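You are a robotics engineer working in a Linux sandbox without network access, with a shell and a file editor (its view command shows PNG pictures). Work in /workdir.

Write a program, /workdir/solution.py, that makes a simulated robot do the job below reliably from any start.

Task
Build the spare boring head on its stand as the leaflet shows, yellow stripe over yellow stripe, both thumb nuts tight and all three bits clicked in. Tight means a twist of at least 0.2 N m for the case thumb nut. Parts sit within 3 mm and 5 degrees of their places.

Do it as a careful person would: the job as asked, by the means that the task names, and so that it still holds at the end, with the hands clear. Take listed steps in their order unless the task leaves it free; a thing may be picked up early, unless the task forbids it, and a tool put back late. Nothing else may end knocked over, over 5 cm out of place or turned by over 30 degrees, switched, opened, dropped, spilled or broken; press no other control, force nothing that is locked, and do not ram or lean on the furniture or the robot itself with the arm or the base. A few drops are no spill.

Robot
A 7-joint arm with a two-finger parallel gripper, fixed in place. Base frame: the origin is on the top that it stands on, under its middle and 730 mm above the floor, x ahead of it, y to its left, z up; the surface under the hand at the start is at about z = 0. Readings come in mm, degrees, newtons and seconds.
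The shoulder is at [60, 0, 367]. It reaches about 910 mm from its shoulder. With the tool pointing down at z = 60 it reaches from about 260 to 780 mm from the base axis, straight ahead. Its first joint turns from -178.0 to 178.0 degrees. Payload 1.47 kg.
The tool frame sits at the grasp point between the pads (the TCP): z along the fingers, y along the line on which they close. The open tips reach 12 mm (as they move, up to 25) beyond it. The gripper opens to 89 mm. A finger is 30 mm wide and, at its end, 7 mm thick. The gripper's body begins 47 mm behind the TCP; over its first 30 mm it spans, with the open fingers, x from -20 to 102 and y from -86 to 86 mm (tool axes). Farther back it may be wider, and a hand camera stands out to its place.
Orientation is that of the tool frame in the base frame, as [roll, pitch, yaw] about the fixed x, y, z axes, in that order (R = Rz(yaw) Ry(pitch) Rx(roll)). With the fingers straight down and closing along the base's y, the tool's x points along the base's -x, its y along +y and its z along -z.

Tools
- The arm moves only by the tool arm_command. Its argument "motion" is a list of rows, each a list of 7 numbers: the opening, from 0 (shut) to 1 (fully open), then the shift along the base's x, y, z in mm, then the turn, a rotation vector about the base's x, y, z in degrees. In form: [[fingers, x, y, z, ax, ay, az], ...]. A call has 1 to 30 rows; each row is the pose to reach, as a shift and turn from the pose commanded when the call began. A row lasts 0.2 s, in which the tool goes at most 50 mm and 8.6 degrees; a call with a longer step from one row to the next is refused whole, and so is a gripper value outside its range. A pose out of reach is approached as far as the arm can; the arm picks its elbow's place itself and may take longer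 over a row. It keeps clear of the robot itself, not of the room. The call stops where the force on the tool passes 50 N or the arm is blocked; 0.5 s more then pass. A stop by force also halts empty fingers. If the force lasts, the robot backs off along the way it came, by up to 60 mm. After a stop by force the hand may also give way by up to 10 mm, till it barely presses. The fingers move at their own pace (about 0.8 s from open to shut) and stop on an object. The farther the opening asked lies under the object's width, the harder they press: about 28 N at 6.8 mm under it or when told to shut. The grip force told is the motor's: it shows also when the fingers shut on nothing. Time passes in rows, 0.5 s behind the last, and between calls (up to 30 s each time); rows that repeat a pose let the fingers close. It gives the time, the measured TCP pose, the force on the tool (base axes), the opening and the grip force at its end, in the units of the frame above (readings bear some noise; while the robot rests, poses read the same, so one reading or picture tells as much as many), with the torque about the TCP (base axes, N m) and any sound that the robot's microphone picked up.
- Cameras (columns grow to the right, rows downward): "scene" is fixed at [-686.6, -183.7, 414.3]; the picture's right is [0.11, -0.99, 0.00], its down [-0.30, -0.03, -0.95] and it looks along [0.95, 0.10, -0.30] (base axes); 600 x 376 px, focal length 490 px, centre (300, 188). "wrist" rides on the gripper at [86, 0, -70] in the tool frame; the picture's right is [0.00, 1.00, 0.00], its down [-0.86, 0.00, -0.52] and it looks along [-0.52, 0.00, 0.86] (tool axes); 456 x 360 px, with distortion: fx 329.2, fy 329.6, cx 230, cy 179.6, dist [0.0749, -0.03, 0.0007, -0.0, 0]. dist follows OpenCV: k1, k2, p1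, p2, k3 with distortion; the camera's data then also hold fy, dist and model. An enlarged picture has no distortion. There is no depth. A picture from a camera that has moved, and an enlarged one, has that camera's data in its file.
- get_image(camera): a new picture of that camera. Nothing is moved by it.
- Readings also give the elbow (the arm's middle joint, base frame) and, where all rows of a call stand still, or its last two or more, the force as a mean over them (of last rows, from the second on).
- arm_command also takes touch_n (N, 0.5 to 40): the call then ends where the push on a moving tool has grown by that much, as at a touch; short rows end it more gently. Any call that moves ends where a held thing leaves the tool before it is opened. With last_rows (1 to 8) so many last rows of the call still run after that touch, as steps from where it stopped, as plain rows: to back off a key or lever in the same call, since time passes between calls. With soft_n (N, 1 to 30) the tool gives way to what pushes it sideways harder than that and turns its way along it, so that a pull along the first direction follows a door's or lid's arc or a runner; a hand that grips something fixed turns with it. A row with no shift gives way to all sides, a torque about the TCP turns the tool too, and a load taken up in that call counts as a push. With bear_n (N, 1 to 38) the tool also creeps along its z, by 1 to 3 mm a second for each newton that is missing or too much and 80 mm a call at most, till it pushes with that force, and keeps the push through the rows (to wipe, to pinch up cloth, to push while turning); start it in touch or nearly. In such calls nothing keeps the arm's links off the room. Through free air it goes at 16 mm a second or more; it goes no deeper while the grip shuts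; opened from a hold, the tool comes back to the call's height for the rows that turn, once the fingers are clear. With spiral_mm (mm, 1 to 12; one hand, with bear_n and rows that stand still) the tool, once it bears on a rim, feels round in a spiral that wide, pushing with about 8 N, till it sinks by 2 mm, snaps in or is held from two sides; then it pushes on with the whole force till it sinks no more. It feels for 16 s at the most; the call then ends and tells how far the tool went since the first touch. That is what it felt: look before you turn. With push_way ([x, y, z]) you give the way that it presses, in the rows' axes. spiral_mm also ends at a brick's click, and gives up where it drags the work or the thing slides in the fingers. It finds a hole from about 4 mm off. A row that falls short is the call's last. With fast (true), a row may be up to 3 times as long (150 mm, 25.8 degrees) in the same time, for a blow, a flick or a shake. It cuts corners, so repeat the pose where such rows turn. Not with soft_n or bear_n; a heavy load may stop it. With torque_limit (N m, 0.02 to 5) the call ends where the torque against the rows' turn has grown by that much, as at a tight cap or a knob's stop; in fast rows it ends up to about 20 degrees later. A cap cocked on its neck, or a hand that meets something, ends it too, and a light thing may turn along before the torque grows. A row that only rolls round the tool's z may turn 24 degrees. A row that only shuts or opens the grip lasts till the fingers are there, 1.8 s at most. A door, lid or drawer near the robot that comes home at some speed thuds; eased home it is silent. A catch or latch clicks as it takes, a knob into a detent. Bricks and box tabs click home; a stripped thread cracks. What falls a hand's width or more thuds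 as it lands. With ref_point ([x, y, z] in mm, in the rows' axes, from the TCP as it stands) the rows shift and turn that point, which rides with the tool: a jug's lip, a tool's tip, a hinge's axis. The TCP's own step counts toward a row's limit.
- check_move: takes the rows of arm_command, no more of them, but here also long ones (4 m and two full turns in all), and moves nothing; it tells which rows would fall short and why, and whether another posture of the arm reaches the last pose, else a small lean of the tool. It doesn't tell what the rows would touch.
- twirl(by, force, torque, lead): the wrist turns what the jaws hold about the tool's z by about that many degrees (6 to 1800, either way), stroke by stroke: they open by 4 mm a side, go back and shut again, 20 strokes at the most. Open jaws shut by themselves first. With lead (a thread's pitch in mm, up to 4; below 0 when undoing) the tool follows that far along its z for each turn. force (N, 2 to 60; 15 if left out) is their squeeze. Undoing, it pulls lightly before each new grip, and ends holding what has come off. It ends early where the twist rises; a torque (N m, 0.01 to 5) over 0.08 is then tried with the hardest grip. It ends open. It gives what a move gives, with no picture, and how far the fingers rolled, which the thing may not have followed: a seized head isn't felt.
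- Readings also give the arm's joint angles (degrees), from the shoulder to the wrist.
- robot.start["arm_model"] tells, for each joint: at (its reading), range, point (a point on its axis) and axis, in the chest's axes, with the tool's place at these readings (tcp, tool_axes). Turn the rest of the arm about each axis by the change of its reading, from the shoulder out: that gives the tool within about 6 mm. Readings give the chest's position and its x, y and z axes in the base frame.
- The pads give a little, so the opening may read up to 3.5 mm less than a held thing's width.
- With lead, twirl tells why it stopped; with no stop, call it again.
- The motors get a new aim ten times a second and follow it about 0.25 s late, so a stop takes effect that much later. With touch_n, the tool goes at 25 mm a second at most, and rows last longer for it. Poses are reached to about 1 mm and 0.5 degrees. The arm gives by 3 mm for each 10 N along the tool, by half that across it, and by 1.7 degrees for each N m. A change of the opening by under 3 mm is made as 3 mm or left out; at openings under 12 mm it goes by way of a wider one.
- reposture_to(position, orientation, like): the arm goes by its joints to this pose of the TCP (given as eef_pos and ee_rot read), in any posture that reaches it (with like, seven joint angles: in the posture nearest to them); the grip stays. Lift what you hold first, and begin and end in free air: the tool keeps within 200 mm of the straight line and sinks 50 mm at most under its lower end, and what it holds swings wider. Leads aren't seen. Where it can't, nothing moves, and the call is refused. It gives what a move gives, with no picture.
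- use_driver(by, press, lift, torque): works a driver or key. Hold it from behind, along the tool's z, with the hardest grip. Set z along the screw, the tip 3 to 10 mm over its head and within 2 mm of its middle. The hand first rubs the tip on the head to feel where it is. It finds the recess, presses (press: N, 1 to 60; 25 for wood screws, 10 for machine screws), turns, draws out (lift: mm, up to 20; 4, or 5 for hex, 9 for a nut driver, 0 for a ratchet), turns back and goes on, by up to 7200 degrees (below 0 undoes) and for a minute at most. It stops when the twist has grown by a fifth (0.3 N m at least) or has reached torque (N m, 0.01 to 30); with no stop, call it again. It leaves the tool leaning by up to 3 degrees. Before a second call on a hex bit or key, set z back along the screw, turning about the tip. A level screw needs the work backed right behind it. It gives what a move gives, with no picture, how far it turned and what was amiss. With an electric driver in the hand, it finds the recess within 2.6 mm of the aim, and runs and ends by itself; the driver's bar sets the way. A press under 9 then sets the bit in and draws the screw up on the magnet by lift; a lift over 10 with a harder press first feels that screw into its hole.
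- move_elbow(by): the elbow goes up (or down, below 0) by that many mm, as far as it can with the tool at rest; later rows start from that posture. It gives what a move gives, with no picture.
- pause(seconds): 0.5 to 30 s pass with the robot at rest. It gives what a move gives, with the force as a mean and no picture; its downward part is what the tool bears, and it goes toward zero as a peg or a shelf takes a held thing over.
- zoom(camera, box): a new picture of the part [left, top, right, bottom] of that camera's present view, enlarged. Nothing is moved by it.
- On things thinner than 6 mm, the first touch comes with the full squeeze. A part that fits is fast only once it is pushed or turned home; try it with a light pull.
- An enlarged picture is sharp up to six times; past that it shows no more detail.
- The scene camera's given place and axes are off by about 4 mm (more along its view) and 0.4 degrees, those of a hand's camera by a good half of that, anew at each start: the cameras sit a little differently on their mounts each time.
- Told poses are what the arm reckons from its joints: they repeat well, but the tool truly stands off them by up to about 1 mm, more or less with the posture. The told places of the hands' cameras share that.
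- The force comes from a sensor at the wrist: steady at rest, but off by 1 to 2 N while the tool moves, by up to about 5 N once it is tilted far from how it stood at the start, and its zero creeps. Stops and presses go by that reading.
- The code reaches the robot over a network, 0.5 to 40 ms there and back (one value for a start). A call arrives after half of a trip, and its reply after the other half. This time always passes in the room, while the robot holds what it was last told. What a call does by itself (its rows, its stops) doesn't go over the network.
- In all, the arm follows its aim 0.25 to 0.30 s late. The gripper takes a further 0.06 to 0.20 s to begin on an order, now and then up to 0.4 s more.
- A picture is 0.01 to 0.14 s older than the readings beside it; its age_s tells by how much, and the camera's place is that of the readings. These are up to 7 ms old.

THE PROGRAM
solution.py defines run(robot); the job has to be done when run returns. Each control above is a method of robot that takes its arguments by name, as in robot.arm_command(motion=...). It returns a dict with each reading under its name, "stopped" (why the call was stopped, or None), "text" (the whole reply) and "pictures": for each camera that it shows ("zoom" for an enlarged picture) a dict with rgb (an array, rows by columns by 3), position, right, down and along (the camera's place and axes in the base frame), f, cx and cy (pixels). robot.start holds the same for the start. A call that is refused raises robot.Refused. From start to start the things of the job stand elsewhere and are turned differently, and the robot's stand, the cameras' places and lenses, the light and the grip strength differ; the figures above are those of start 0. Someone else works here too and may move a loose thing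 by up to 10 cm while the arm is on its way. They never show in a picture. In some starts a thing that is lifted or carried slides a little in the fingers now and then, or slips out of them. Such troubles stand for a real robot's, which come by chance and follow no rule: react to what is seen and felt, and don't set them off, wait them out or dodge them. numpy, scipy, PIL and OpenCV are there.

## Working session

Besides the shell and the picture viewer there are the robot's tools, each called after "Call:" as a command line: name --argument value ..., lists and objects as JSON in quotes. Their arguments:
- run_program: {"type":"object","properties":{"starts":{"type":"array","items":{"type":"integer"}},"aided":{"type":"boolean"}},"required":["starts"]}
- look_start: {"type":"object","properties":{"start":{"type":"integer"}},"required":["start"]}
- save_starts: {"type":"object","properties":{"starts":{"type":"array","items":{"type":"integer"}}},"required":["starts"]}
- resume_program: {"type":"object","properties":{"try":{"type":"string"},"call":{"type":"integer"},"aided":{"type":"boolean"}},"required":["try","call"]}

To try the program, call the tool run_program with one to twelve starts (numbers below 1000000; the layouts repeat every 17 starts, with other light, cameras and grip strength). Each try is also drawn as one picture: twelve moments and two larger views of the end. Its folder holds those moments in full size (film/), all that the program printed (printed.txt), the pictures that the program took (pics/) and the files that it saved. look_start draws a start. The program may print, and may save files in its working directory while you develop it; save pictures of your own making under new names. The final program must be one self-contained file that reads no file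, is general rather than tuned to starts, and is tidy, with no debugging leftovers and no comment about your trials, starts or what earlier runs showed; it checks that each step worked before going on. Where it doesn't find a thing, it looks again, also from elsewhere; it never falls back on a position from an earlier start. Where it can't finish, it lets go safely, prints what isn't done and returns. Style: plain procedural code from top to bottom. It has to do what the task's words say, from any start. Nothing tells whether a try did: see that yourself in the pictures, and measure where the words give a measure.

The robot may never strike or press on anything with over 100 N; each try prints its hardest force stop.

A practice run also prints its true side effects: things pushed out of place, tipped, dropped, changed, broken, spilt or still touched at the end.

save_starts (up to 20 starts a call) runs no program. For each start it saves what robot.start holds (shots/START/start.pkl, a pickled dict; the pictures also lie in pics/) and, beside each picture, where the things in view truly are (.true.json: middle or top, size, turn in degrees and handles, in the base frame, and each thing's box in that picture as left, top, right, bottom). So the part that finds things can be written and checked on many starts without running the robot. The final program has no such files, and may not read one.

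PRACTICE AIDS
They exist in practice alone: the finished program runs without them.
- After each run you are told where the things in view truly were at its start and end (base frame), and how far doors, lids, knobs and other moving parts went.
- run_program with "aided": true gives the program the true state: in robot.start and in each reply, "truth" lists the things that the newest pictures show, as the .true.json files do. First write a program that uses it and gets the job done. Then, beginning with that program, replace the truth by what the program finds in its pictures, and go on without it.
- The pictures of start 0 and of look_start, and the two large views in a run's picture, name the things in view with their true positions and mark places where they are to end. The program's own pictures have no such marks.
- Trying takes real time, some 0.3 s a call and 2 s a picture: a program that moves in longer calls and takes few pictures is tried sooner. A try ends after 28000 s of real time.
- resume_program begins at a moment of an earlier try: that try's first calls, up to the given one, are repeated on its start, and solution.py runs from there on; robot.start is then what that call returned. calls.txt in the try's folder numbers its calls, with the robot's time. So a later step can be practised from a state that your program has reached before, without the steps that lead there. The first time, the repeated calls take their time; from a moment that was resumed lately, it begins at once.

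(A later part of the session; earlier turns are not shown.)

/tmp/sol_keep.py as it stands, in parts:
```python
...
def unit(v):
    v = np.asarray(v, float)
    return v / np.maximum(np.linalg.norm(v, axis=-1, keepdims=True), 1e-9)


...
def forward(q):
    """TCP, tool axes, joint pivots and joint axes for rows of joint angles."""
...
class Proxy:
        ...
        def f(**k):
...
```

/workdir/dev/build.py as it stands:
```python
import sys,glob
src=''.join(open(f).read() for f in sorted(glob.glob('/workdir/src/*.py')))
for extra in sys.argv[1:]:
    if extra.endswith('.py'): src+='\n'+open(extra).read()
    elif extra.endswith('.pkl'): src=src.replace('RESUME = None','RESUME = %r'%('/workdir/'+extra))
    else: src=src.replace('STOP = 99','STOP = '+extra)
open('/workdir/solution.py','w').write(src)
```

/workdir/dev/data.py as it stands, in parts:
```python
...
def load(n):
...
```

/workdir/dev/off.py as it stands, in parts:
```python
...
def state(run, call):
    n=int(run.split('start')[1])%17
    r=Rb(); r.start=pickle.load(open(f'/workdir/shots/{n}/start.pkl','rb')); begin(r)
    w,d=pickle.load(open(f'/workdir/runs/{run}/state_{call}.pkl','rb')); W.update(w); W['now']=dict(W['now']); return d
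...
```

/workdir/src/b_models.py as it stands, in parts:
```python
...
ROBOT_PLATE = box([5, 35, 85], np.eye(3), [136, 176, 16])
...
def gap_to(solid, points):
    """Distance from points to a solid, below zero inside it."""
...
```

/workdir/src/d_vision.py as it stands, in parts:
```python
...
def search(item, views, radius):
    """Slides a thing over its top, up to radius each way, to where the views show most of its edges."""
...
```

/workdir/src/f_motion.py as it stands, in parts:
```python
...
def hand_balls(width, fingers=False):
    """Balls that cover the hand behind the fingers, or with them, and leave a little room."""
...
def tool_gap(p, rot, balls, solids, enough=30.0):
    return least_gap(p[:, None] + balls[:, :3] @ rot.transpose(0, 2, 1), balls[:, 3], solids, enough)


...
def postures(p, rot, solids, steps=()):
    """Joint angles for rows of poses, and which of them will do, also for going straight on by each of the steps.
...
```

```bash
cd /workdir; cat src/f_motion.py src/g_grasp.py
```

```text
# ---------------------------------------------------------------- keeping the hand and the arm clear

def finger_points(width):
    """Points all over the two fingers, as (x, y, z, radius) in the tool frame."""
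    points = []
    for back in (0, 4, 8, 13, 19, 26, 34, 43):
        inner, outer = width / 2, width / 2 + 7.0 + 0.45 * back
        outline = [(x, y) for x in np.linspace(-15, 15, 9) for y in (inner, outer)]
        outline += [(x, y) for x in (-15, 15) for y in np.linspace(inner, outer, 4 + back // 15)[1:-1]]
        points += [(x, side * y, fingertip(width) - back, 0.0) for x, y in outline for side in (-1, 1)]
    return np.array(points)


def hand_balls(width, fingers=False):
    """Balls that cover the hand behind the fingers, or with them, and leave a little room."""
    tip, half = fingertip(width), width / 2
    pairs = [(0, half + 20, tip - 58, 25), (0, max(half + 26, 40), -58, 23), (0, 13, -67, 23), (0, 17, -112, 44),
             (0, 12, -150, 46), (-40, 10, -115, 24), (92, 6, -84, 30), (62, 0, -115, 24)]
    if fingers:
        pairs += [(x, half + 4 + 0.22 * back, tip - back, 9 + 0.2 * back) for x in (-8, 8) for back in (7, 20, 36)]
    return np.array([(x, side * y, z, r) for x, y, z, r in pairs for side in (-1, 1)], float)


def held_balls():
    held = W["held"]
    if held is None:
        return np.zeros((0, 4))
    if held["kind"] == "case":
        return np.array([[*at(held, x, y, z), 17] for x in range(-68, 69, 17) for y in (-12, 12) for z in (12, 28)])
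    return np.array([[*along(held, h), r + 1] for h, r in SHAPES[held["kind"]]["outside"]])


def obstacles(*without):
    things = [item for item in W["things"] if not any(item is other for other in without)]
    return [solid for item in things for solid in solids_of(item)] + W["walls"] + ROBOT_BODY + [BENCH_TOP]


def least_gap(centres, radii, solids, enough):
    """For each row of balls, the smallest gap to any of the solids, up to enough."""
    gaps = np.full(len(centres), float(enough))
    hubs = centres.mean(axis=1)
    reach = (np.linalg.norm(centres - hubs[:, None], axis=-1) + radii).max(axis=1)
    for solid in solids:
        rows = gap_to(solid, hubs) - reach < gaps
        if rows.any():
            gaps[rows] = np.minimum(gaps[rows], (gap_to(solid, centres[rows]) - radii).min(axis=1))
    return gaps


def tool_gap(p, rot, balls, solids, enough=30.0):
    return least_gap(p[:, None] + balls[:, :3] @ rot.transpose(0, 2, 1), balls[:, 3], solids, enough)


def arm_gap(q, solids, enough=30.0):
    tcp, tool, pivots, _ = forward(q)
    elbow, wrist = pivots[:, 3], pivots[:, 5]
    centres = [elbow + share * (wrist - elbow) for share in (0.0, 0.25, 0.5, 0.75, 1.0)]
    centres += [tcp - back * tool[:, :, 2] for back in (245.0, 195.0)]
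    solids = [solid for solid in solids if solid is not ROBOT_COLUMN]
    return least_gap(np.stack(centres, 1), np.array([85, 95, 85, 70, 68, 58, 50.0]), solids, enough)


def postures(p, rot, solids, steps=()):
    """Joint angles for rows of poses, and which of them will do, also for going straight on by each of the steps.
    The elbow is up, or else, with the fingers down near the column, aside."""
    p, rot = np.atleast_2d(p), np.reshape(rot, (-1, 3, 3))
    q, good = np.zeros((len(p), 7)), np.zeros(len(p), bool)
    cramped = (np.linalg.norm((p - COLUMN)[:, :2], axis=1) < 330) & (rot[:, 2, 2] < -0.9)
    for side in (0, 1, -1):
        rows = np.flatnonzero(~good & ((side == 0) | cramped))
        if len(rows):
            found, _ = inverse(p[rows], rot[rows], first_guess(p[rows], rot[rows], side), 1 if side else 2)
            found[:, ::2] = wrap(found[:, ::2])
            found, fine = inverse(p[rows], rot[rows], found, 1 if side else 2)
            fine &= (np.abs(found[:, [1, 5]]).max(axis=1) > 14.0) & (np.abs(found[:, 4]) < 120.0)
            fine &= (arm_gap(found, solids) > 0) & ~balked_at(found) & ((found[:, 3] < 170.0) | (found[:, 5] > 0))
            for step in steps:
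                beyond, reached = inverse((p + step)[rows], rot[rows], found, None)
                fine &= reached & (arm_gap(beyond, solids) > 0)
            q[rows], good[rows] = found, fine
    return q, good


def balked_at(q):
    """Which postures are like one that the arm could not be brought to."""
    return (np.abs(q[:, None] - np.reshape(W["balked"], (-1, 7))).max(axis=-1) < 12.0).any(axis=1)


def body_gap(q, solids, width=None):
    """The smallest gap that the arm, the hand and what it holds leave at each row of joint angles."""
    tcp, tool, _, _ = forward(q)
    balls = np.vstack([hand_balls(width or W["now"]["grip_width"], True), held_balls()])
    return np.minimum(tool_gap(tcp, tool, balls, solids), arm_gap(q, solids))


# ---------------------------------------------------------------- moving

def note(reply):
    W["now"] = reply
    W["heard"] += " ".join(line for line in reply["text"].splitlines() if line.startswith("heard"))
    return reply


def measured_pose():
    return np.array(W["now"]["eef_pos"]), Rotation.from_euler("xyz", W["now"]["ee_rot"], degrees=True).as_matrix()


def joints():
    return np.array(W["now"]["joint angles"])


def felt():
    """The force on the tool beyond what it bore in free air."""
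    mean = re.search(r"mean force: \[(.*?)\]", W["now"]["text"])
    return np.array(mean.group(1).split(",") if mean else W["now"]["ft_force"], float) - W["free force"]


def tare():
    W["free force"] = W["free force"] + felt()


def opening_of(width):
    """The gripper's value for a width; for None, the one that leaves the fingers as they are."""
    if width is not None:
        W["shut"] = width == 0
    elif W["shut"]:
        width = 0.0
    return float(np.clip((W["now"]["grip_width"] if width is None else width) / W["full width"], 0.0, 1.0))


def command(rows, **options):
    return note(W["robot"].arm_command(motion=np.asarray(rows, float).tolist(), **options))


def move(p=None, rot=None, width=None, pace=35.0, rest=1, **options):
    """A short straight move. Tells whether it ran to its end."""
    start, start_rot = W["aim"]
    p, rot = start if p is None else p, start_rot if rot is None else rot
    step = np.r_[p - start, turn_of(rot @ start_rot.T)]
    count = int(np.clip(np.ceil(max(np.linalg.norm(step[:3]) / pace, np.linalg.norm(step[3:]) / 7.0)), 1, 30 - rest))
    shares = np.minimum(np.arange(1, count + rest + 1) / count, 1.0)
    reply = command(np.c_[np.full(len(shares), opening_of(width)), shares[:, None] * step], **options)
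    if reply["stopped"] and "as much as was asked" in reply["text"]:
        way = unit(step[:3])
        W["aim"] = start + way * (way @ (measured_pose()[0] - start)), measured_pose()[1]
    else:
        W["aim"] = measured_pose() if reply["stopped"] else (p, rot)
    return not reply["stopped"]


def shift(step, **options):
    return move(W["aim"][0] + step, **options)


def set_fingers(width):
    move(width=width, rest=1)


def relax():
    """Gives way until the tool bears no load."""
    for _ in range(6):
        if np.linalg.norm(felt()) < 1.6:
            break
        shift(felt() * 0.33 + 0.15 * felt()[2] * outward(), rest=2)
    W["aim"] = measured_pose()


def outward():
    """The way in which the tool creeps when it presses down."""
    return unit((W["aim"][0] - COLUMN) * [1, 1, 0])


def swing(q, pose=None, splits=2):
    """Goes by the joints to a posture. Tells whether it got there. A swing that would take the tool far off a straight
    line, or below its ends, is made in halves, since the arm would pick another way for it."""
    path, tools, _, _ = forward(np.linspace(joints(), q, 9))
    p, rot = pose or (path[-1], tools[-1])
    if np.linalg.norm(path - np.linspace(path[0], path[-1], 9), axis=1).max() > 140 or path[:, 2].min() < path[::8, 2].min() - 15:
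        return swing((joints() + q) / 2, None, splits) and swing(q, pose, splits)
    try:
        reply = note(W["robot"].reposture_to(position=p.tolist(), like=q.tolist(),
                                             orientation=Rotation.from_matrix(rot).as_euler("xyz", degrees=True).tolist()))
    except W["robot"].Refused:
        return splits > 0 and swing((joints() + q) / 2, None, splits - 1) and swing(q, pose, splits - 1)
    W["aim"] = measured_pose() if reply["stopped"] else (p, rot)
    return not reply["stopped"]


def tucked(azimuth, radius, roll):
    """The posture with the hand high up and close to the column."""
    return np.r_[azimuth, postures(COLUMN + [radius, 0.0, 450.0], pointing_down(0.0), [])[0][0, 1:6], roll]


def ways_out(q):
    """Ways, as lists of postures, from a posture up into free air."""
    p, rot = (part[0] for part in forward(q)[:2])
    lift = max(245.0 - p[2], 50.0)
    inward = unit((COLUMN - p) * [1, 1, 0])
    steps = np.array([0.6 * lift * UP, lift * UP, lift * -rot[:, 2] + 60 * inward, (lift + 110) * UP])
    raised, good = inverse(p + steps, [rot] * len(steps), q, None)
    ways = [[]] + [[posture] for posture in raised[good]]
    return ways + [way + [high] for high in [tucked(q[0], radius, q[6]) for radius in (240, 330, 420)] for way in ways]


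def route_to(goal, solids):
    """The shortest of the ways to a posture that keeps well clear of everything, or at least clear; else None."""
    here, backs = joints(), ways_out(goal)
    routes = [np.array([here] + out + back[::-1] + [goal]) for out in ways_out(here) for back in backs]
    routes.sort(key=lambda route: (np.abs(np.diff(route, axis=0)).max(axis=1) + 25).sum())
    end_gaps, ends = body_gap(np.array([here, goal]), solids), forward(np.array([here, goal]))[0]

    @functools.lru_cache(maxsize=None)
    def gaps_between(a, b):
        q = np.linspace(a, b, int(np.abs(np.subtract(a, b)).max() / 2.5) + 6)
        return body_gap(q, solids), np.linalg.norm(forward(q)[0][:, None] - ends, axis=-1)

    for room, route in itertools.product((22.0, 10.0, 2.0), routes):
        legs = (gaps_between(tuple(a), tuple(b)) for a, b in zip(route[:-1], route[1:]))
        if all(np.all(gaps >= np.minimum((end_gaps - 3 + away * room / 180).min(axis=1), room)) for gaps, away in legs):
            return route[1:]
    return None


def travel(p, rot, then=None):
    """Takes the hand through free air to a pose, in a posture from which it can go straight on to the point then.
    Tells whether it got there."""
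    solids, then = obstacles(), p if then is None else then
    for _ in range(2):
        final, good = postures(then, rot, solids, [p - then])
        if not good[0]:
            break
        route = route_to(inverse(p, rot, final, None)[0][0], solids)
        if route is not None and all(swing(q) for q in route[:-1]) and swing(route[-1], (p, rot)):
            return True
        if W["held"] and not holding():
            break
        W["balked"].append(final[0])
    return False


# ---------------------------------------------------------------- choosing how to hold a thing
# A grip is (lean, height, side, depth): the fingers lean by that much against the thing's axis and take it at a
# height on it, which then lies side mm off the pads' middle and depth mm behind their tips.
# With a lean of ENDWISE, either way, they take it by its two ends instead.
# HOLDS gives each thing's width, the stretch of that width, and the heights and depths of its straight grips.

HOLDS = {"pin": (8.0, (1.5, 26.5), [(23, 6)]),
         "bush": (19.0, (9.0, 17.6), [(15.5, 4.5)]),
         "drive spindle": (15.0, (34.0, 67.0), [(57, 10), (62, 6)]),
         "side spindle": (15.0, (25.0, 58.0), [(48, 10), (53, 6)]),
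         "bearing": (21.0, (0.5, 11.5), [(8.0, 4.5)]),
         "case": (48.0, (22.0, 40.0), [(32, 12)]),
         "nut": (26.0, (5.0, 18.0), [(12, 6), (15, 4.5)]),
         "drill": (10.0, (12.0, 32.0), [(30, 5)]),
         "cup bit": (35.0, (45.0, 54.0), [(49.5, 6)])}
SPINS = np.arange(0.0, 360.0, 7.5)
ENDWISE = 270
LEANS = [0, 180] + [sign * lean for lean in [*range(10, 176, 5), ENDWISE] for sign in (1, -1)]
HOVER = 70.0


def width_of(kind, grip):
    return SHAPES[kind]["length"] if abs(grip[0]) == ENDWISE else HOLDS[kind][0]


def tool_poses(item, grip, spins):
    """Where the tool stands when it holds a thing with a grip, for each spin about the thing's axis. The case can only
    be taken at 0 or 180 degrees; what a spin differs from these is a roll about its length."""
    lean, height, side, depth = grip
    rolls = wrap(2 * np.asarray(spins)) / 2 * (item["kind"] == "case")
    rot = item["rot"] @ turn(np.outer(rolls, [1, 0, 0])) @ turn(np.outer(spins - rolls, UP))
    rot = rot @ (turn([lean, 0.0, 0.0]) if abs(lean) == ENDWISE else pointing_down(0.0, lean))
    return along(item, height) - rot @ [side, 0.0, fingertip(width_of(item["kind"], grip)) - depth], rot


@functools.lru_cache(maxsize=None)
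def grips_for(kind, lean):
    """The grips of a kind of thing at a lean, and what each costs: the less of it the pads cover, the more."""
    width, (low, high), straight = HOLDS[kind]
    if lean == 0:
        rows = [(rank + abs(side) / 5, 0, height, side, depth) for rank, (height, depth) in enumerate(straight)
                for side in (0, 4, -4, 8, -8, 11, -11)]
        return np.array(rows, float)[:, 1:], np.array(rows)[:, 0]
    if abs(lean) == ENDWISE:
        grips = np.array([(lean, SHAPES[kind]["length"] / 2, side, depth) for side in (0, 4, -4, 8, -8)
                          for depth in (3.0, 7.5) if kind in ("pin", "bush", "bearing", "nut")]).reshape(-1, 4)
        return grips, 16 + np.abs(grips[:, 2]) / 5 - grips[:, 3] / 3
    side, depth = (part.ravel() for part in np.meshgrid(np.arange(-26.0, 26.1, 1.0), np.arange(-10.0, 12.1, 0.75)))
    cosine, sine, _ = heading(lean)
    line = np.linspace(low - high, high - low, 60) / 2
    x, back = side[:, None] + line * sine, depth[:, None] + line * cosine
    inside = np.clip((np.minimum(15 - np.abs(x), back) - 3.0 * (kind == "cup bit")) / 3.0, 0, 1)
    covered = inside.mean(axis=1) * (high - low)
    keep = (covered > 2.2) & (inside.max(axis=1) > 0.6)
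    if "spindle" in kind:
        gear = np.array([(across, (low - high) / 2 - down) for across in np.linspace(-12.6, 12.6, 7) for down in (0, 11)])
        gear = gear @ [[cosine, -sine], [sine, cosine]]
        keep &= np.maximum(np.abs(side[:, None] + gear[:, 0]) - 15, -depth[:, None] - gear[:, 1]).min(axis=1) > 2.0
    grips = np.c_[np.full(len(side), lean), np.full(len(side), (low + high) / 2), side, depth]
    slight = 16 / np.maximum(covered, 0.1) + 10 * (1 - inside.max(axis=1))
    return grips[keep], (2.5 + abs(lean) / 14 + slight + np.abs(side) / 12)[keep]


def spins_of(item):
    if item["kind"] == "case":
        return np.add.outer([0.0, 180.0], [0.0] if "travel" in item else np.arange(-18.0, 19.0, 6.0)).ravel()
    return np.array(item.get("spins", SPINS))


def upright_enough(rot):
    return (rot[:, 2, 2] < -0.42) & (np.abs(rot[:, 2, 1]) < 0.55)


def tip_heights(item, grips):
    """How high above the thing's lowest point the fingertips can stay with each of these grips of one lean."""
    rot = tool_poses(item, grips[0], spins_of(item))[1]
    x, y, z = rot[upright_enough(rot), 2].T
    tips = np.outer(grips[:, 3], z) - np.outer(grips[:, 2], x) - 15 * np.abs(x) - (width_of(item["kind"], grips[0]) / 2 + 10) * np.abs(y)
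    return tips.max(axis=1, initial=-np.inf) + item["pos"][2] + grips[:, 1] * item["rot"][2, 2] - underside(item)


def rate_poses(p, rot, widths, solids, ways, least):
    """What each pose of the tool costs; infinite where the hand or the arm has no room, there or at the end of one
    of the ways (steps in the base frame) that lead off from it. A top that the fingers come down on may be nearer
    to them than a side."""
    costs = np.full(len(p), np.inf)
    rows = np.flatnonzero(upright_enough(rot))
    ways = [np.broadcast_to(way, p.shape) for way in ways]
    if len(rows):
        room = tool_gap(p[rows], rot[rows], hand_balls(max(widths)), solids, 15.0)
        rows, room = rows[room > 0], room[room > 0]
    fingers, gaps = np.vstack([finger_points(width) for width in widths]), np.full(len(rows), 8.0)
    for step in [0 * p] + [length * unit(way) for way in ways for length in (6.0, 16.0, 35.0)]:
        if len(rows):
            gaps = np.minimum(gaps, tool_gap((p + step)[rows] + 1.5 * UP, rot[rows], fingers, solids[:-1], 8.0))
            keep = (gaps > least) & ((p[rows, 2:] + rot[rows, 2] @ fingers[:, :3].T).min(axis=1) > 0.3)
            rows, room, gaps = rows[keep], room[keep], gaps[keep]
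    if len(rows):
        q, good = postures(p[rows], rot[rows], solids, [way[rows] for way in ways])
        room = np.minimum(room, arm_gap(q, solids, 15.0))
        for way in ways:
            good &= tool_gap(p[rows] + way[rows], rot[rows], hand_balls(max(widths), True), solids) > 0
        strain = np.maximum(np.abs(q[:, 6]) - 120, 0) / 40 + np.abs(q[:, 4]) / 90 + np.abs(q[:, 6]) / 400
        tight = 9 / (gaps + 1.2 - least) + 6 / (np.maximum(room, 0) + 2)
        costs[rows] = np.where(good & (room > 0), tight + strain + 15 * np.abs(rot[rows, 2, 1]), np.inf)
    return costs


def rate_taking(item, grip, solids, least):
    """The least cost of taking a thing with a grip, with the spin and the opening for it, and whether there is room
    to lift it straight up."""
    spins, width = spins_of(item), width_of(item["kind"], grip)
    p, rot = tool_poses(item, grip, spins)
    for extra, spare, lifts in ((0, 10.0, True), (2, 5.0, True), (4, 7.0, False))[:2 if item.get("sunk") else 3]:
        costs = rate_poses(p, rot, [width, width + spare], solids, [-HOVER * rot[:, :, 2]] + [50 * UP] * lifts, least)
        if np.isfinite(costs.min()):
            break
    return costs.min() + extra, dict(take=spins[costs.argmin()], opening=width + spare, lifts=lifts)


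def rate_placing(goal, grip, solids):
    """The least cost of setting a thing at a goal with a grip, with the spin for it."""
    spins, width = spins_of(goal), width_of(goal["kind"], grip)
    p, rot = tool_poses(goal, grip, spins)
    costs = rate_poses(p, rot, [width, width + 5.0], solids, [-45 * rot[:, :, 2], (goal["travel"] + 30) * UP], 1.2)
    return costs.min(), spins[costs.argmin()]


def choices(item, goals, leans):
    """Promising grips with their goals, cheapest first. A goal's "drop" is how far above it the thing may be let go."""
    found = []
    for lean in leans:
        grips, costs = grips_for(item["kind"], lean)
        if not len(grips):
            continue
        free = (tip_heights(item, grips) > 0.6) | item.get("sunk", False)
        for goal in goals:
            drops = np.maximum(goal.get("tips", 0.8) - tip_heights(goal, grips), 0)
            total = np.where(free & (drops <= goal["drop"]), costs + 5 * drops / max(goal["drop"], 1), np.inf)
            total[(grips[:, 2] != 0) & ("spins" in goal)] = np.inf
            for _ in range(14):
                k = total.argmin()
                if np.isfinite(total[k]):
                    found.append((total[k], grips[k], dict(goal, pos=goal["pos"] + drops[k] * UP)))
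                total[np.linalg.norm((grips - grips[k]) * [0, 1, 1, 0.6], axis=1) < 3.0] = np.inf
    return sorted(found, key=lambda choice: choice[0])


def plan_move(item, goals, leans, least):
    """The best way to take a thing and set it at one of the goals, or None."""
    solids, best, takings = obstacles(item), None, {}
    for cost, grip, goal in choices(item, goals, leans):
        if best and cost + 3.2 > best["cost"]:
            break
        if grip.tobytes() not in takings:
            takings[grip.tobytes()] = rate_taking(item, grip, solids, least)
        taking, how = takings[grip.tobytes()]
        if cost + taking + 1.5 < (best["cost"] if best else np.inf):
            placing, put = rate_placing(goal, grip, solids)
            if cost + taking + placing < (best["cost"] if best else np.inf):
                best = dict(how, cost=cost + taking + placing, item=item, grip=grip, goal=goal, put=put)
    return best


def free_spots(item, count=4):
    """Places on the bench with much room round them, in easy reach."""
    spots = np.array([COLUMN + r * heading(a) for r in range(300, 600, 35) for a in range(-100, 101, 5)])
    solids = obstacles(item)[:-1]
    room = np.min([gap_to(solid, spots + height * UP) for solid in solids for height in (10, 120)], axis=0)
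    merit = np.minimum(room, 150) - 0.15 * np.abs(np.linalg.norm(spots - COLUMN, axis=1) - 430)
    merit -= 0.02 * np.linalg.norm(spots - W["stand"]["pos"], axis=1) + 1000 * ~on_bench(spots, 90.0)
    chosen = []
    for _ in range(count):
        chosen.append(spots[merit.argmax()])
        merit[np.linalg.norm(spots - chosen[-1], axis=1) < 80] -= 1000
    return chosen


def bench_goals(item, tilt):
    """Poses on free parts of the bench in which a thing could be set down with its axis at a tilt."""
    kind, spots = item["kind"], free_spots(item)
    if kind == "case":
        return [dict(thing(kind, spot, about_z(bearing_of(spot - COLUMN))), travel=0.0, drop=0.0) for spot in spots]
    drop = 12.0 if tilt % 180 else 5.0 if kind in ("bush", "nut", "bearing") else 0.0
    return [dict(resting(kind, tilt, bearing_of(spot - COLUMN) + yaw, spot), travel=0.0, drop=drop)
            for yaw in ((180, 135, -135, 90, -90) if tilt % 180 else (0,)) for spot in spots]


def plan_forward(item, seat, least):
    """Into its seat if that can be done, be it only a little way; else upright onto the bench for a better grip."""
    kind = item["kind"]
    plan = plan_move(item, [seat], [0] if kind in ("bearing", "nut", "bush") else LEANS, least)
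    if not plan and kind in ("pin", "drill"):
        short = seat["travel"] - (4.5 if kind == "pin" else 8.0)
        started = dict(seat, pos=seat["pos"] + short * UP, travel=seat["travel"] - short, tips=-2.0)
        plan = plan_move(item, [started], LEANS, least)
    if not plan and kind != "cup bit":
        plan = plan_move(item, bench_goals(item, 0.0), LEANS, least)
    return plan


def plan_next_move(item, seat, least):
    """Forward if that can be done; else onto its side where it can go on from, or upside down into the open."""
    plan = plan_forward(item, seat, least)
    if not plan and item["kind"] in SHAPES:
        goals = (goal for goal in bench_goals(item, SHAPES[item["kind"]]["lies"]) if plan_forward(goal, seat, 1.2))
        plan = plan_move(item, list(itertools.islice(goals, 3)), LEANS, least)
    if not plan and item["rot"][2, 2] < -0.99:
        plan = plan_move(item, bench_goals(item, 180.0), LEANS, least)
    return plan


def outline_of(part):
    points = np.vstack([ring(r, h, 12)[0] for h, r in SHAPES[part["kind"]]["outside"]])
    return part["pos"] + points @ part["rot"].T


def shoving_poses(part, way):
    """Poses in which the shut fingers stand low down and just behind a part, to shove it along a way, with their costs."""
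    outline, ahead, across = outline_of(part), unit(way), np.cross(UP, unit(way))
    poses = []
    for yaw, tilt in itertools.product(range(0, 360, 45), (0, 25, -25, 45, -45)):
        rot = pointing_down(bearing_of(way) + yaw, tilt)
        fingers = finger_points(0.0)[:, :3] @ rot.T
        height = underside(part) + 2.0 - fingers[:, 2].min()
        front = (fingers[fingers[:, 2] + height < outline[:, 2].max() + 3.0] @ ahead).max()
        face = fingers[fingers[:, 2] < fingers[:, 2].min() + 4.0] @ across
        p = ((outline @ ahead).min() - front - 3.0) * ahead + (middle(part) @ across - face.mean()) * across + height * UP
        poses += [(p + aside * across, rot, abs(tilt) / 15 + abs(aside) / 3 + yaw % 90 / 6)
                  for aside in (0, 3, -3, 6, -6, 9, -9) if abs(aside) < np.ptp(face) / 2 - 2]
    return [np.array(rows) for rows in zip(*poses)]


def plan_shove(part, seat, least):
    """A level stroke of the shut fingers that shoves a hemmed-in part towards the open, or None."""
    if seat["kind"] not in SHAPES or part.get("sunk"):
        return None
    solids, outline = obstacles(part), outline_of(part) + 1.5 * UP
    ways = np.array([length * heading(angle) for length in (0, 40, 70, 110) for angle in range(0, 360, 15)])
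    room = np.min([gap_to(solid, middle(part) + ways + height * UP) for solid in solids[:-1] for height in (0, 70)], axis=0)
    jam = np.max([-gap_to(solid, outline + share * ways[:, None]).min(axis=1) for solid in solids
                  for share in np.linspace(0.1, 1, 10)], axis=0)
    merit = np.minimum(room, 70) - 0.1 * np.linalg.norm(ways, axis=1) - 4 * np.maximum(jam, 0)
    useful = (room > room[0] + 8) & (jam < max(jam[0], 0) + 2.5) & on_bench(middle(part) + ways, 70.0)
    for way in ways[useful][np.argsort(-merit[useful])]:
        p, rot, costs = shoving_poses(part, way)
        back = -HOVER * rot[:, :, 2]
        costs = costs + rate_poses(p, rot, [0.0], solids, [back, way / 2 + 5 * UP, way + 5 * UP, way + back], least)
        if np.isfinite(costs.min()):
            return dict(item=part, pose=(p[costs.argmin()], rot[costs.argmin()]), way=way)
    return None
```

```bash
cd /workdir; cat dev/x7.py; cat dev/off.py; cat dev/t19.py; cat dev/lc.sh dev/lg.sh; python3 dev/build.py; cp -r src bak/src_048
```

```text
import pickle
def run(robot):
    begin(robot); out=[]
    for az, base in ((90.0, np.array([60.,0,0])), (0.0, np.array([0.,0,0])), (-90.0, np.array([60.,0,0]))):
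        swing(tucked(az,330,0))
        p0,r0=measured_pose()
        for width in (0.0, 45.0, 88.0) if az==90 else (45.0,):
          for z in (25.,):
            for yaw in range(-150,151,30):
              for tilt in (0,-25,25,-50,50):
                rot=pointing_down(az+yaw,tilt); A=base+400*heading(az)+(z+30)*UP; B=base+100*heading(az)+(z+30)*UP
                rows=[[width/88.8,*(P-p0),*turn_of(rot@r0.T)] for P in (A,A-30*UP,B-30*UP)]
                try: t=robot.check_move(motion=np.array(rows).tolist())['text']
                except robot.Refused as e: t='REF '+str(e)
                out.append((az,width,z,yaw,tilt,A-30*UP,B-30*UP,rot,t))
    pickle.dump(out,open('probe.pkl','wb'))
    for o in out[50:56]: print(o[:5],o[-1][:700])
exec(open('/workdir/dev/lib.py').read())
class Rb: pass
def state(run, call):
    n=int(run.split('start')[1])%17
    r=Rb(); r.start=pickle.load(open(f'/workdir/shots/{n}/start.pkl','rb')); begin(r)
    w,d=pickle.load(open(f'/workdir/runs/{run}/state_{call}.pkl','rb')); W.update(w); W['now']=dict(W['now']); return d
def setq(q,width=None):
    p,rot,_,_=forward(np.array(q,float)); W['now'].update({'joint angles':list(q),'eef_pos':p[0].tolist(),'ee_rot':Rotation.from_matrix(rot[0]).as_euler('xyz',degrees=True).tolist()}); W['aim']=p[0],rot[0]
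    if width: W['now']['grip_width']=width
def pics_of(run, first=0, last=10**9):
    """all zoom pictures of a run: (number, view)"""
    out=[]
    for f in sorted(glob.glob(f'/workdir/runs/{run}/pics/*_zoom.png'), key=lambda f:int(f.split('/')[-1].split('_')[0])):
        k=int(f.split('/')[-1].split('_')[0])
        if first<=k<=last: out.append((k,f))
    return out
def crops(run, spot, radius=45, size=300, most=12, first=0, last=10**9):
    found=[]
    for k,f in pics_of(run, first, last):
        d=json.load(open(f[:-4]+'.json')); l=np.array([d['right'],d['down'],d['along']])@(np.array(spot)-d['position'])
        if l[2]<50: continue
        u=l[:2]/l[2]*d['f']+[d['cx'],d['cy']]
        if 30<u[0]<426 and 30<u[1]<330: found.append((l[2]/d['f'],k,f,u))
    ims=[]
    for s,k,f,u in sorted(found)[:most]:
        im=cv2.imread(f)[...,::-1]; z=size/(2*radius/s)
        M=np.array([[z,0,size/2-z*u[0]],[0,z,size/2-z*u[1]]]); c=cv2.warpAffine(im,M,(size,size),flags=cv2.INTER_CUBIC)
        cv2.putText(c,f'{k} {s:.2f}',(4,14),0,.5,(0,255,0),1); ims.append(c)
    return ims
def views_of(run, first=0, last=10**9, width=88.8):
    """(number, view, wide?) for all looks of a run"""
    P=pics_of(run,first,last); out=[]; i=0
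    while i<len(P):
        ds=[json.load(open(f[:-4]+'.json')) for k,f in P[i:i+4]]
        if len(ds)==4 and all(np.allclose(d['position'],ds[0]['position'],atol=1) and abs(d['f']-ds[0]['f'])<60 for d in ds):
            out.append((P[i][0],join_tiles([dict(d,rgb=cv2.imread(f)[...,::-1].copy()) for d,(k,f) in zip(ds,P[i:i+4])],width),True)); i+=4
        else: out.append((P[i][0],loadpic(P[i][1],width),False)); i+=1
    return out
exec(open('/workdir/dev/off.py').read())
def P(p): 
    print(p and (p['item']['kind'], middle(p['item']), *((p['grip'], 'seat' in p['goal'], round(p['cost'], 1), tool_poses(p['item'],p['grip'],[p['take']])[1][0][:,2]) if 'grip' in p else ('SHOVE', p['way'], p['pose'][0], p['pose'][1][:, 2],p['pose'][1][:, 1]))), round(time.time()-t0,1))
def seat_of(kind): return [s for s in all_seats() if s['kind']==kind][-1]
if __name__=='__main__':
    state('045_start12',401); W['tried in vain']=[]; t0=time.time()
    for t in loose('pin'): print(t['pos'],t['rot'][:,2])
    print(W['stand']['pos'])
    P(next_plan(seat_of('pin')))
    state('045_start2',1072); W['tried in vain']=[]; t0=time.time()
    c=loose('cup bit')[0]; print(c['pos'],c['rot'][:,2])
    P(next_plan(seat_of('cup bit')))
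    for yaw in range(0,360,45):
        c.update(resting('cup bit',74.5,yaw,np.array([40,195,0.]))); t0=time.time()
        print(yaw,end=' '); P(next_plan(seat_of('cup bit')))
#!/bin/bash
awk -F'[][ ]' "\$2>=$2 && \$2<=$3" /workdir/runs/${1/_/_start}/log.txt | sed 's/      \. arm//; s/np.float64//g; s/array//g; s/  */ /g; s/; the commanded pose is now the measured one//' | cut -c1-${4:-170}
#!/bin/bash
grep -v '      \.' /workdir/runs/${1/_/_start}/log.txt | grep -v -E "take True|carry True|work_down True|look \(|STATE" | sed 's/np.float64//g; s/array//g; s/  */ /g; s/true-est//g' | cut -c1-${2:-150}
```

```bash
cd /workdir; cat > dev/t20.py <<'EOF'
exec(open('/workdir/dev/t19.py').read().split("if __name__")[0])
import re
state('047_start206', [int(f.split('_')[-1][:-4]) for f in sorted(glob.glob('runs/047_start206/state_*.pkl'))][0])
out=pickle.load(open('runs/048_start206/probe.pkl','rb'))
print(out[5][-1]); print(out[12][-1])
from collections import Counter
print(Counter(re.sub(r'[-\d.]+','#',o[-1])[:260] for o in out).most_common(8))
EOF
python3 dev/t20.py
```

```text
would fall short: row 3 (row 3: the arm would meet the robot's body; short by 195.0 mm and 0.0 degrees; no clear posture reaches the last pose from here)
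would fall short: row 3 (row 3: the arm would meet the robot's body; short by 204.0 mm and 0.0 degrees; no clear posture reaches the last pose from here)
[("would fall short: row # (row #: the arm would meet the robot's body; short by # mm and # degrees; no clear posture reaches the last pose from here)", 271), ("would fall short: row #, # (row #: the arm would meet the robot's body; short by # mm and # degrees; no clear posture reaches the last pose from here)", 3), ('would fall short: row #, #, # (row #: joint # at its end (# is at the shoulder); short by # mm and # degrees; no clear posture reaches the last pose from here)', 1)]
```

```bash
cd /workdir; cat >> dev/t20.py <<'EOF'
rows={}
for az,width,z,yaw,tilt,A,B,rot,t in out:
    m=re.search(r'short by ([\d.]+) mm',t)
    if 'row 3 (' not in t or 'row 2' in t: 
        rows.setdefault((az,width,tilt),[]).append('   --   '); continue
    s=float(m.group(1)); p=B+unit(A-B)*s
    g=tool_gap(p[None],rot[None],hand_balls(width,True),[ROBOT_PLATE],200)[0]
    q,good=postures(p,rot,[])
    rows.setdefault((az,width,tilt),[]).append(f"{100+s:4.0f}/{g:3.0f}")
for k,v in rows.items(): print(k,' '.join(v))
EOF
python3 dev/t20.py | tail -26
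```

```text
[("would fall short: row # (row #: the arm would meet the robot's body; short by # mm and # degrees; no clear posture reaches the last pose from here)", 271), ("would fall short: row #, # (row #: the arm would meet the robot's body; short by # mm and # degrees; no clear posture reaches the last pose from here)", 3), ('would fall short: row #, #, # (row #: joint # at its end (# is at the shoulder); short by # mm and # degrees; no clear posture reaches the last pose from here)', 1)]
(90.0, 0.0, 0)  311/-11  295/  4  304/ 30  295/ 26  266/ 12  241/  3  266/ 12  294/ 25  302/ 28  295/  4  311/-11
(90.0, 0.0, -25)  333/-13  309/  9  304/ 30  281/ 25  244/ 11  214/ -3  244/ 11  280/ 24  304/ 30  309/  4  333/-13
(90.0, 0.0, 25)  245/  9  281/ 25  304/ 30  309/ 21  308/ -2  313/ -3  308/ -2  309/ 21  304/ 30  280/ 24  244/  9
(90.0, 0.0, -50)  350/ -7  319/  1  304/ 30  266/ 20  216/  1  192/ -2  221/  6  267/ 21  302/ 28  334/ 13  366/  8
(90.0, 0.0, 50)  227/ 11  269/ 23  305/ 31  336/ 15  360/  2    --     349/ -8  319/  1  302/ 28  266/ 20  221/  6
(90.0, 45.0, 0)  311/-11  295/  4  304/ 22  295/ 19  266/  8  241/  3  266/  8  294/ 18  302/ 20  295/  4  311/-11
(90.0, 45.0, -25)  333/-13  309/  9  304/ 22  281/ 17  244/  2  214/ -3  244/  2  280/ 16  304/ 22  309/  4  333/-13
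(90.0, 45.0, 25)  245/  3  281/ 17  304/ 22  309/ 21  308/ -2  313/ -3  308/ -2  309/ 21  304/ 22  280/ 16  244/  2
(90.0, 45.0, -50)  350/ -7  319/  1  304/ 22  266/ 13  216/ -3  192/ -2  221/ -0  267/ 14  302/ 20  334/ 13  366/  8
(90.0, 45.0, 50)  227/  3  269/ 16  305/ 23  336/ 15  360/  2    --     349/ -8  319/  1  302/ 20  266/ 13  221/ -0
(90.0, 88.0, 0)  311/-11  295/  0  304/  0  295/  0  266/ -3  241/  3  266/ -3  294/ -1  302/ -2  295/  0  311/-11
(90.0, 88.0, -25)  333/-13  309/  2  304/  0  281/ -1  244/ -7  214/ -3  244/ -7  280/ -2  304/  0  309/  2  333/-13
(90.0, 88.0, 25)  245/ -6  281/ -1  304/  0  309/  2  308/ -2  313/ -3  308/ -2  309/  2  304/  0  280/ -2  244/ -7
(90.0, 88.0, -50)  350/ -7  319/  1  304/  1  266/ -5  216/-12  192/ -3  221/ -8  267/ -4  302/ -1  334/ 13  366/  8
(90.0, 88.0, 50)  227/ -5  269/ -2  305/  2  336/ 15  360/  2    --     349/ -8  319/  1  302/ -1  266/ -5  221/ -8
(0.0, 45.0, 0)  242/-10  217/ -4  244/ 32  217/ 11  200/ 12  200/ 19  200/ 12  225/ 19  242/ 30  217/ -4  241/-11
(0.0, 45.0, -25)  255/-19  231/ -4  227/ 14  203/  9  167/ -4  159/ 10  167/ -4  203/  9  227/ 14  231/ -4  255/-19
(0.0, 45.0, 25)  200/ 12  203/  9  227/ 14  244/ 25  238/ -2  269/ 21  244/  3  231/ 13  232/ 20  203/  9  200/ 12
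(0.0, 45.0, -50)  290/  2  242/ -7  227/ 15  191/  8  152/  0  123/ -2  150/ -1  191/  8  227/ 15  242/ -7  284/ -3
(0.0, 45.0, 50)  161/  6  191/  8  227/ 15  248/ -2  289/  1    --     320/ 30  251/  1  227/ 15  191/  8  161/  6
(-90.0, 45.0, 0)  229/-20  210/-10  220/  8  211/  5  192/  4  158/ -6  195/  7  209/  3  219/  6  210/-10  226/-22
(-90.0, 45.0, -25)  249/-23  225/ -9  220/  8  198/  4  161/ -8  130/-12  158/-10  194/  0  219/  6  225/ -2  246/-23
(-90.0, 45.0, 25)  159/ -9  197/  3  220/  8  225/  7  225/-11  229/-12  224/-12  223/  5  219/  6  195/  1  161/ -8
(-90.0, 45.0, -50)  338/ 48  234/-14  220/  8  186/  3  155/  2  135/  5  130/-16  177/ -5  219/  7  234/-11  266/-18
(-90.0, 45.0, 50)  137/-11  177/ -5  220/  8  234/-11  267/-17  400/100  264/-19  234/-14  219/  7  183/  0  155/  2
```

```bash
cd /workdir; grep -n "STATE" runs/047_start206/log.txt | tail -3; awk '/STATE 17 cup|STATE 16 cup/{f=1} f' runs/047_start206/log.txt | sed 's/np.float64//g; s/array//g; s/  */ /g' | cut -c1-260 | head -60
```

```text
1253:[1272 1839s] STATE 14 drill real 1430
1282:[1294 1877s] STATE 15 drill real 1458
1314:[1319 1914s] STATE 16 cup bit real 1486
[1319 1914s] STATE 16 cup bit real 1486
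[1319 1914s] plan ('cup bit', ([ 26.8, 237.7, 12.1]), 75, ([-10. , 49.5, -5. , 5.8]), True, (18.4))
[1320 1914s] . arm [391.9, 142.7, 184.3] F [ 0.2 -0.1 -0.1] Mz -0.02 w 41.8
[1321 1917s] . rep [391.9, 143.1, 245.1] F [-0.2 0. -0.1] Mz 0.0 w 41.8 q [ 19 -4 1 134 8 63 23] dq 0
[1322 1918s] . rep [113.7, 282.3, 59.7] F [0.3 0. 0. ] Mz -0.09 w 41.8 q [ 56 46 1 116 27 80 -162] dq 4
[1323 1923s] look (0.64, ([-1.2, -1.6, -1.9]), 'true-est [1.4 0.9 1.8] tilt 75 vs 74.9')
[1324 1923s] . arm {'touch_n': 8.0} [115.2, 281.0, 58.7] F [ 0. -0.1 0.1] Mz -0.09 w 41.8
[1325 1924s] . arm {'touch_n': 6.0} [75.8, 261.4, 38.2] F [ 0.4 -0.1 0. ] Mz -0.12 w 41.8 out of reach, approached as far as the arm can: row 11 (row 11: the arm would meet the robot's body; short by 6.0 mm and 0.0 degrees)
[1326 1927s] . arm {'touch_n': 3.0} [76.0, 261.5, 38.3] F [0.4 0.1 0.1] Mz -0.12 w 41.8
[1327 1928s] . arm [76.0, 261.5, 38.3] F [0.4 0. 0.1] Mz -0.12 w 41.8
[1328 1929s] . arm [112.8, 279.4, 57.4] F [-0.1 0.3 0. ] Mz -0.06 w 41.8
[1329 1931s] . arm [112.7, 279.4, 57.3] F [-0.1 0.3 0.1] Mz -0.05 w 88.6
[1330 1932s] . rep [111.7, 280.2, 170.4] F [ 0.2 0.1 -0.2] Mz -0.1 w 88.6 q [ 53 28 3 123 26 90 -157] dq 2
[1331 1934s] . rep [31.1, 253.7, 142.3] F [-0.2 -0.5 0.6] Mz -0.03 w 88.6 q [ 84 -2 8 154 9 50 -170] dq 8
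[1333 1935s] . rep [43.7, 300.0, 125.9] F [-0.1 -0.4 0.4] Mz -0.01 w 88.6 q [ 80 3 11 151 6 41 11] dq 11
[1334 1939s] inspect True
[1334 1939s] look_for True
[1334 1939s] take False
[1334 1939s] plan ('cup bit', ([ 26.8, 236.4, 11.6]), 74, ([-10. , 49.5, -5. , 5.8]), True, (19.4))
[1335 1939s] . arm [43.6, 300.2, 125.9] F [-0.3 -0.1 0.4] Mz -0.01 w 41.8
[1336 1952s] . rep [114.4, 279.9, 59.6] F [0. 0. 0.1] Mz -0.08 w 41.8 q [ 56 45 1 117 27 80 -162] dq 4
[1337 1956s] look (0.65, ([-1.2, -0.5, -1.6]), 'true-est [1.4 1.1 2. ] tilt 75 vs 75.0')
[1338 1956s] . arm {'touch_n': 8.0} [115.3, 280.4, 57.7] F [0. 0.4 0.2] Mz -0.05 w 41.8
[1339 1957s] . arm {'touch_n': 6.0} [76.5, 261.7, 37.7] F [ 0.3 -0.2 -0.3] Mz -0.08 w 41.8 out of reach, approached as far as the arm can: row 11 (row 11: the arm would meet the robot's body; short by 6.0 mm and 0.0 degrees)
[1340 1960s] . arm {'touch_n': 3.0} [76.5, 261.7, 37.7] F [ 0.2 -0.3 -0.3] Mz -0.1 w 41.8
[1341 1962s] . arm [76.5, 261.7, 37.7] F [ 0.2 -0.2 -0.4] Mz -0.09 w 41.8
[1342 1963s] . arm [112.7, 279.0, 56.8] F [ 0. -0.3 -0.3] Mz -0.08 w 41.8
[1343 1964s] . arm [112.6, 279.0, 56.6] F [ 0.1 -0.3 -0.2] Mz -0.08 w 88.9
[1344 1966s] . rep [112.4, 279.3, 169.6] F [ 0. -0.4 -0.3] Mz -0.09 w 88.9 q [ 53 28 3 123 26 90 -157] dq 2
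[1345 1967s] . rep [30.9, 252.3, 141.2] F [-0.2 -0.9 0.3] Mz -0.02 w 88.9 q [ 83 -2 9 154 9 50 -170] dq 9
[1347 1968s] . rep [43.6, 298.8, 196.5] F [-0.1 -0.6 0.1] Mz -0.02 w 88.9 q [ 86 -9 5 148 6 55 12] dq 5
[1348 1973s] . rep [43.5, 298.8, 124.9] F [ 0. -0.7 0.3] Mz -0.02 w 88.9 q [ 85 3 6 151 6 41 11] dq 6
[1349 1974s] inspect True
[1349 1974s] look_for True
[1349 1974s] take False
[1349 1974s] plan ('cup bit', ([ 28.6, 237.2, 11.8]), 74, ([-10. , 49.5, -5. , 5.8]), True, (18.6))
[1350 1974s] . arm [43.4, 298.9, 125.1] F [-0.2 -0.7 0.3] Mz -0.01 w 42.1
[1351 1985s] . rep [114.8, 282.0, 61.0] F [ 0.1 -0.4 -0.1] Mz -0.09 w 42.1 q [ 56 45 1 117 26 80 -162] dq 4
[1352 1989s] look (0.65, ([-3. , -1.2, -1.5]), 'true-est [1.4 1. 1.7] tilt 75 vs 74.9')
[1352 1989s] take False
[1352 1989s] plan ('cup bit', ([ 25.6, 236. , 10.3]), 75, ([-10. , 49.5, -5. , 5.8]), True, (19.0))
[1353 1989s] . arm [114.8, 282.1, 61.0] F [ 0.1 -0.5 -0.1] Mz -0.1 w 42.1
[1354 1992s] . rep [113.5, 280.0, 57.9] F [ 0.1 -0.5 -0.2] Mz -0.11 w 42.1 q [ 56 46 1 117 27 80 -162] dq 4
[1355 1993s] look (0.67, ([-0.1, -0.2, -0.4]), 'true-est [1.5 1.1 2.1] tilt 75 vs 75.1')
[1356 1993s] . arm {'touch_n': 8.0} [113.5, 280.0, 57.9] F [ 0.1 -0.5 -0.1] Mz -0.11 w 42.1
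[1357 1995s] . arm {'touch_n': 6.0} [76.2, 261.7, 38.0] F [0. 0.2 0. ] Mz -0.09 w 42.1 out of reach, approached as far as the arm can: row 11 (row 11: the arm would meet the robot's body; short by 7.0 mm and 0.0 degrees)
[1358 1997s] . arm {'touch_n': 3.0} [76.2, 261.7, 38.0] F [0. 0. 0.] Mz -0.1 w 42.1
[1359 1999s] . arm [76.2, 261.7, 38.0] F [0.1 0.1 0. ] Mz -0.1 w 42.1
[1360 2000s] . arm [112.8, 279.2, 56.7] F [ 0. 0.1 -0.3] Mz -0.1 w 42.1
[1361 2001s] . arm [113.0, 279.1, 56.6] F [-0.2 -0.2 -0.2] Mz -0.11 w 88.6
[1362 2003s] . rep [113.3, 278.4, 169.8] F [0. 0.1 0. ] Mz -0.09 w 88.6 q [ 53 28 3 123 26 90 -157] dq 2
[1363 2004s] . rep [30.1, 251.3, 139.9] F [-0.2 -0.3 0.5] Mz -0.03 w 88.6 q [ 84 -2 8 154 9 50 -170] dq 8
[1365 2006s] . rep [94.9, 328.2, 449.6] F [-0.3 -0.3 -0.2] Mz 0.01 w 88.6 q [ 84 -29 0 124 0 85 -170] dq 0
[1366 2007s] . rep [42.3, 298.1, 123.2] F [ 0. -0.2 0.6] Mz -0.02 w 88.6 q [ 82 3 9 151 5 40 12] dq 9
[1367 2012s] inspect True
[1367 2012s] look_for True
[1367 2012s] take False
[1367 2012s] plan ('cup bit', ([ 28.5, 237.7, 12.6]), 75, ([-15. , 49.5, -6. , 5.8]), True, (20.6))
[1368 2012s] . arm [42.4, 298.4, 123.3] F [-0.2 -0.1 0.6] Mz -0.01 w 41.8
[1369 2023s] . rep [117.4, 269.9, 66.7] F [0.1 0.5 0. ] Mz -0.05 w 41.8 q [ 58 39 -3 125 32 75 171] dq 0
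```

```bash
cd /workdir; head -c 1500 runs/047_start206/calls.txt; ls runs/047_start206 | head -80 | tr '\n' ' '
```

```text
1 1.9 s reposture_to
2 1.9 s zoom
3 1.9 s zoom
4 2.0 s zoom
5 2.0 s zoom
6 3.8 s reposture_to
7 3.9 s zoom
8 3.9 s zoom
9 4.0 s zoom
10 4.0 s zoom
11 5.8 s reposture_to
12 5.8 s zoom
13 5.8 s zoom
14 5.9 s zoom
15 5.9 s zoom
16 7.7 s reposture_to
17 7.8 s zoom
18 7.8 s zoom
19 7.9 s zoom
20 7.9 s zoom
21 9.6 s reposture_to
22 9.7 s zoom
23 9.7 s zoom
24 9.8 s zoom
25 9.8 s zoom
26 11.6 s reposture_to
27 11.6 s zoom
28 11.7 s zoom
29 11.7 s zoom
30 11.8 s zoom
31 13.5 s reposture_to
32 13.6 s zoom
33 13.6 s zoom
34 13.7 s zoom
35 13.7 s zoom
36 15.5 s reposture_to
37 15.5 s zoom
38 15.6 s zoom
39 15.6 s zoom
40 15.6 s zoom
41 17.4 s reposture_to
42 17.4 s zoom
43 17.5 s zoom
44 17.5 s zoom
45 17.6 s zoom
46 25.1 s reposture_to
47 25.1 s zoom
48 25.1 s zoom
49 25.2 s zoom
50 25.2 s zoom
51 28.0 s reposture_to
52 28.0 s zoom
53 28.0 s zoom
54 28.1 s zoom
55 28.1 s zoom
56 30.9 s reposture_to
57 30.9 s zoom
58 30.9 s zoom
59 31.0 s zoom
60 31.0 s zoom
61 33.7 s reposture_to
62 33.8 s zoom
63 33.8 s zoom
64 33.9 s zoom
65 33.9 s zoom
66 35.3 s reposture_to
67 35.4 s zoom
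68 35.4 s zoom
69 35.5 s zoom
70 35.5 s zoom
71 38.2 s reposture_to
72 38.3 s zoom
73 38.3 s zoom
74 38.4 s zoom
75 38.4 s zoom
76 41.1 s reposture_to
77 41.2 s zoom
78 41.2 s zoom
79 41.3 s zoom
80 41.3 s zoom
81 44.0 s reposture_to
82 44.1 s zoom
83 44.1 s zoom
84 44.2 s zoom
85 44.2 s zoom
86 46.0 s arm_command
87 50.6 s reposture_to
88 50.6 s zoom
89 50.7 s zoom
90 50.7 s zoom
91 50.8 s zoom
92 53.2 s reposturcalls.txt film film.png hold_1005.pkl hold_1030.pkl hold_1049.pkl hold_1141.pkl hold_1171.pkl hold_1189.pkl hold_1285.pkl hold_1307.pkl hold_180.pkl hold_222.pkl hold_277.pkl hold_336.pkl hold_389.pkl hold_446.pkl hold_465.pkl hold_482.pkl hold_526.pkl hold_543.pkl hold_562.pkl hold_582.pkl hold_601.pkl hold_620.pkl hold_682.pkl hold_749.pkl hold_816.pkl hold_896.pkl hold_918.pkl log.txt pics printed.txt solution.py state_1128.pkl state_1272.pkl state_1294.pkl state_1319.pkl state_166.pkl state_191.pkl state_250.pkl state_349.pkl state_433.pkl state_513.pkl state_532.pkl state_549.pkl state_569.pkl state_669.pkl state_736.pkl state_800.pkl state_826.pkl v0180_hold.jpg v0191_height.jpg v0222_hold.jpg v0250_height.jpg v0277_hold.jpg v0336_hold.jpg v0349_height.jpg v0389_hold.jpg v0414_height.jpg v0433_height.jpg v0446_hold.jpg v0465_hold.jpg v0482_hold.jpg v0495_height.jpg v0513_height.jpg v0526_hold.jpg v0532_height.jpg v0543_hold.jpg v0549_height.jpg v0562_hold.jpg v0569_height.jpg v0582_hold.jpg v0601_hold.jpg v0620_hold.jpg v0642_height.jpg v0669_height.jpg v0682_hold.jpg v0706_height.jpg v0736_height.jpg 
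```

```bash
cd /workdir; cat > dev/t20.py <<'EOF'
exec(open('/workdir/dev/t19.py').read().split("if __name__")[0])
state('047_start206', 1319)
for q,p in (([56,45,1,117,27,80,-162],[76.3,261.6,38]),([58,39,-3,125,32,75,171],[65,250.6,38])):
    rot=forward(np.array(q,float))[1]; p=np.array(p)[None]
    print(rot[0].round(2))
    for w in (42,60,88):
        b=hand_balls(w,True); g=gap_to(ROBOT_PLATE,p+b[:,:3]@rot[0].T)-b[:,3]; print(w,g.min().round(1),b[g.argmin()])
    c=np.array([(x,y,z) for x in (-20,102) for y in (-86,86) for z in (-47,-77)])
    print(gap_to(ROBOT_PLATE,p+c@rot[0].T).round(0), (p+c@rot[0].T).round(0))
EOF
python3 dev/t20.py; grep -n "meet the robot" runs/04[5-7]*/log.txt | cut -c1-200 | awk -F: '{print $1}' | uniq -c
```

```text
[[-0.45 -0.39 -0.81]
 [-0.06  0.91 -0.4 ]
 [ 0.89 -0.13 -0.43]]
42 4.2 [  0.   -41.   -34.33  25.  ]
60 -3.3 [  0.   -50.   -37.17  25.  ]
88 -14.0 [  0.   -64.   -45.57  25.  ]
[ 23.  40. 155. 164.  60.  73. 147. 162.] [[156. 203.  52.]
 [181. 215.  65.]
 [ 90. 360.  29.]
 [114. 372.  42.]
 [102. 196. 161.]
 [126. 208. 174.]
 [ 35. 353. 138.]
 [ 60. 365. 151.]]
[[-0.34 -0.48 -0.81]
 [-0.44  0.84 -0.31]
 [ 0.83  0.25 -0.49]]
42 0.0 [  0. -47. -58.  23.]
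60 -3.4 [  0. -56. -58.  23.]
88 -2.4 [  0. -70. -58.  23.]
[ 47.  46. 136. 145.  23.  38. 106. 122.] [[151. 202.  23.]
 [175. 211.  38.]
 [ 69. 347.  66.]
 [ 93. 356.  81.]
 [110. 148. 124.]
 [134. 157. 139.]
 [ 28. 293. 168.]
 [ 52. 302. 183.]]
     12 runs/047_start206/log.txt
```

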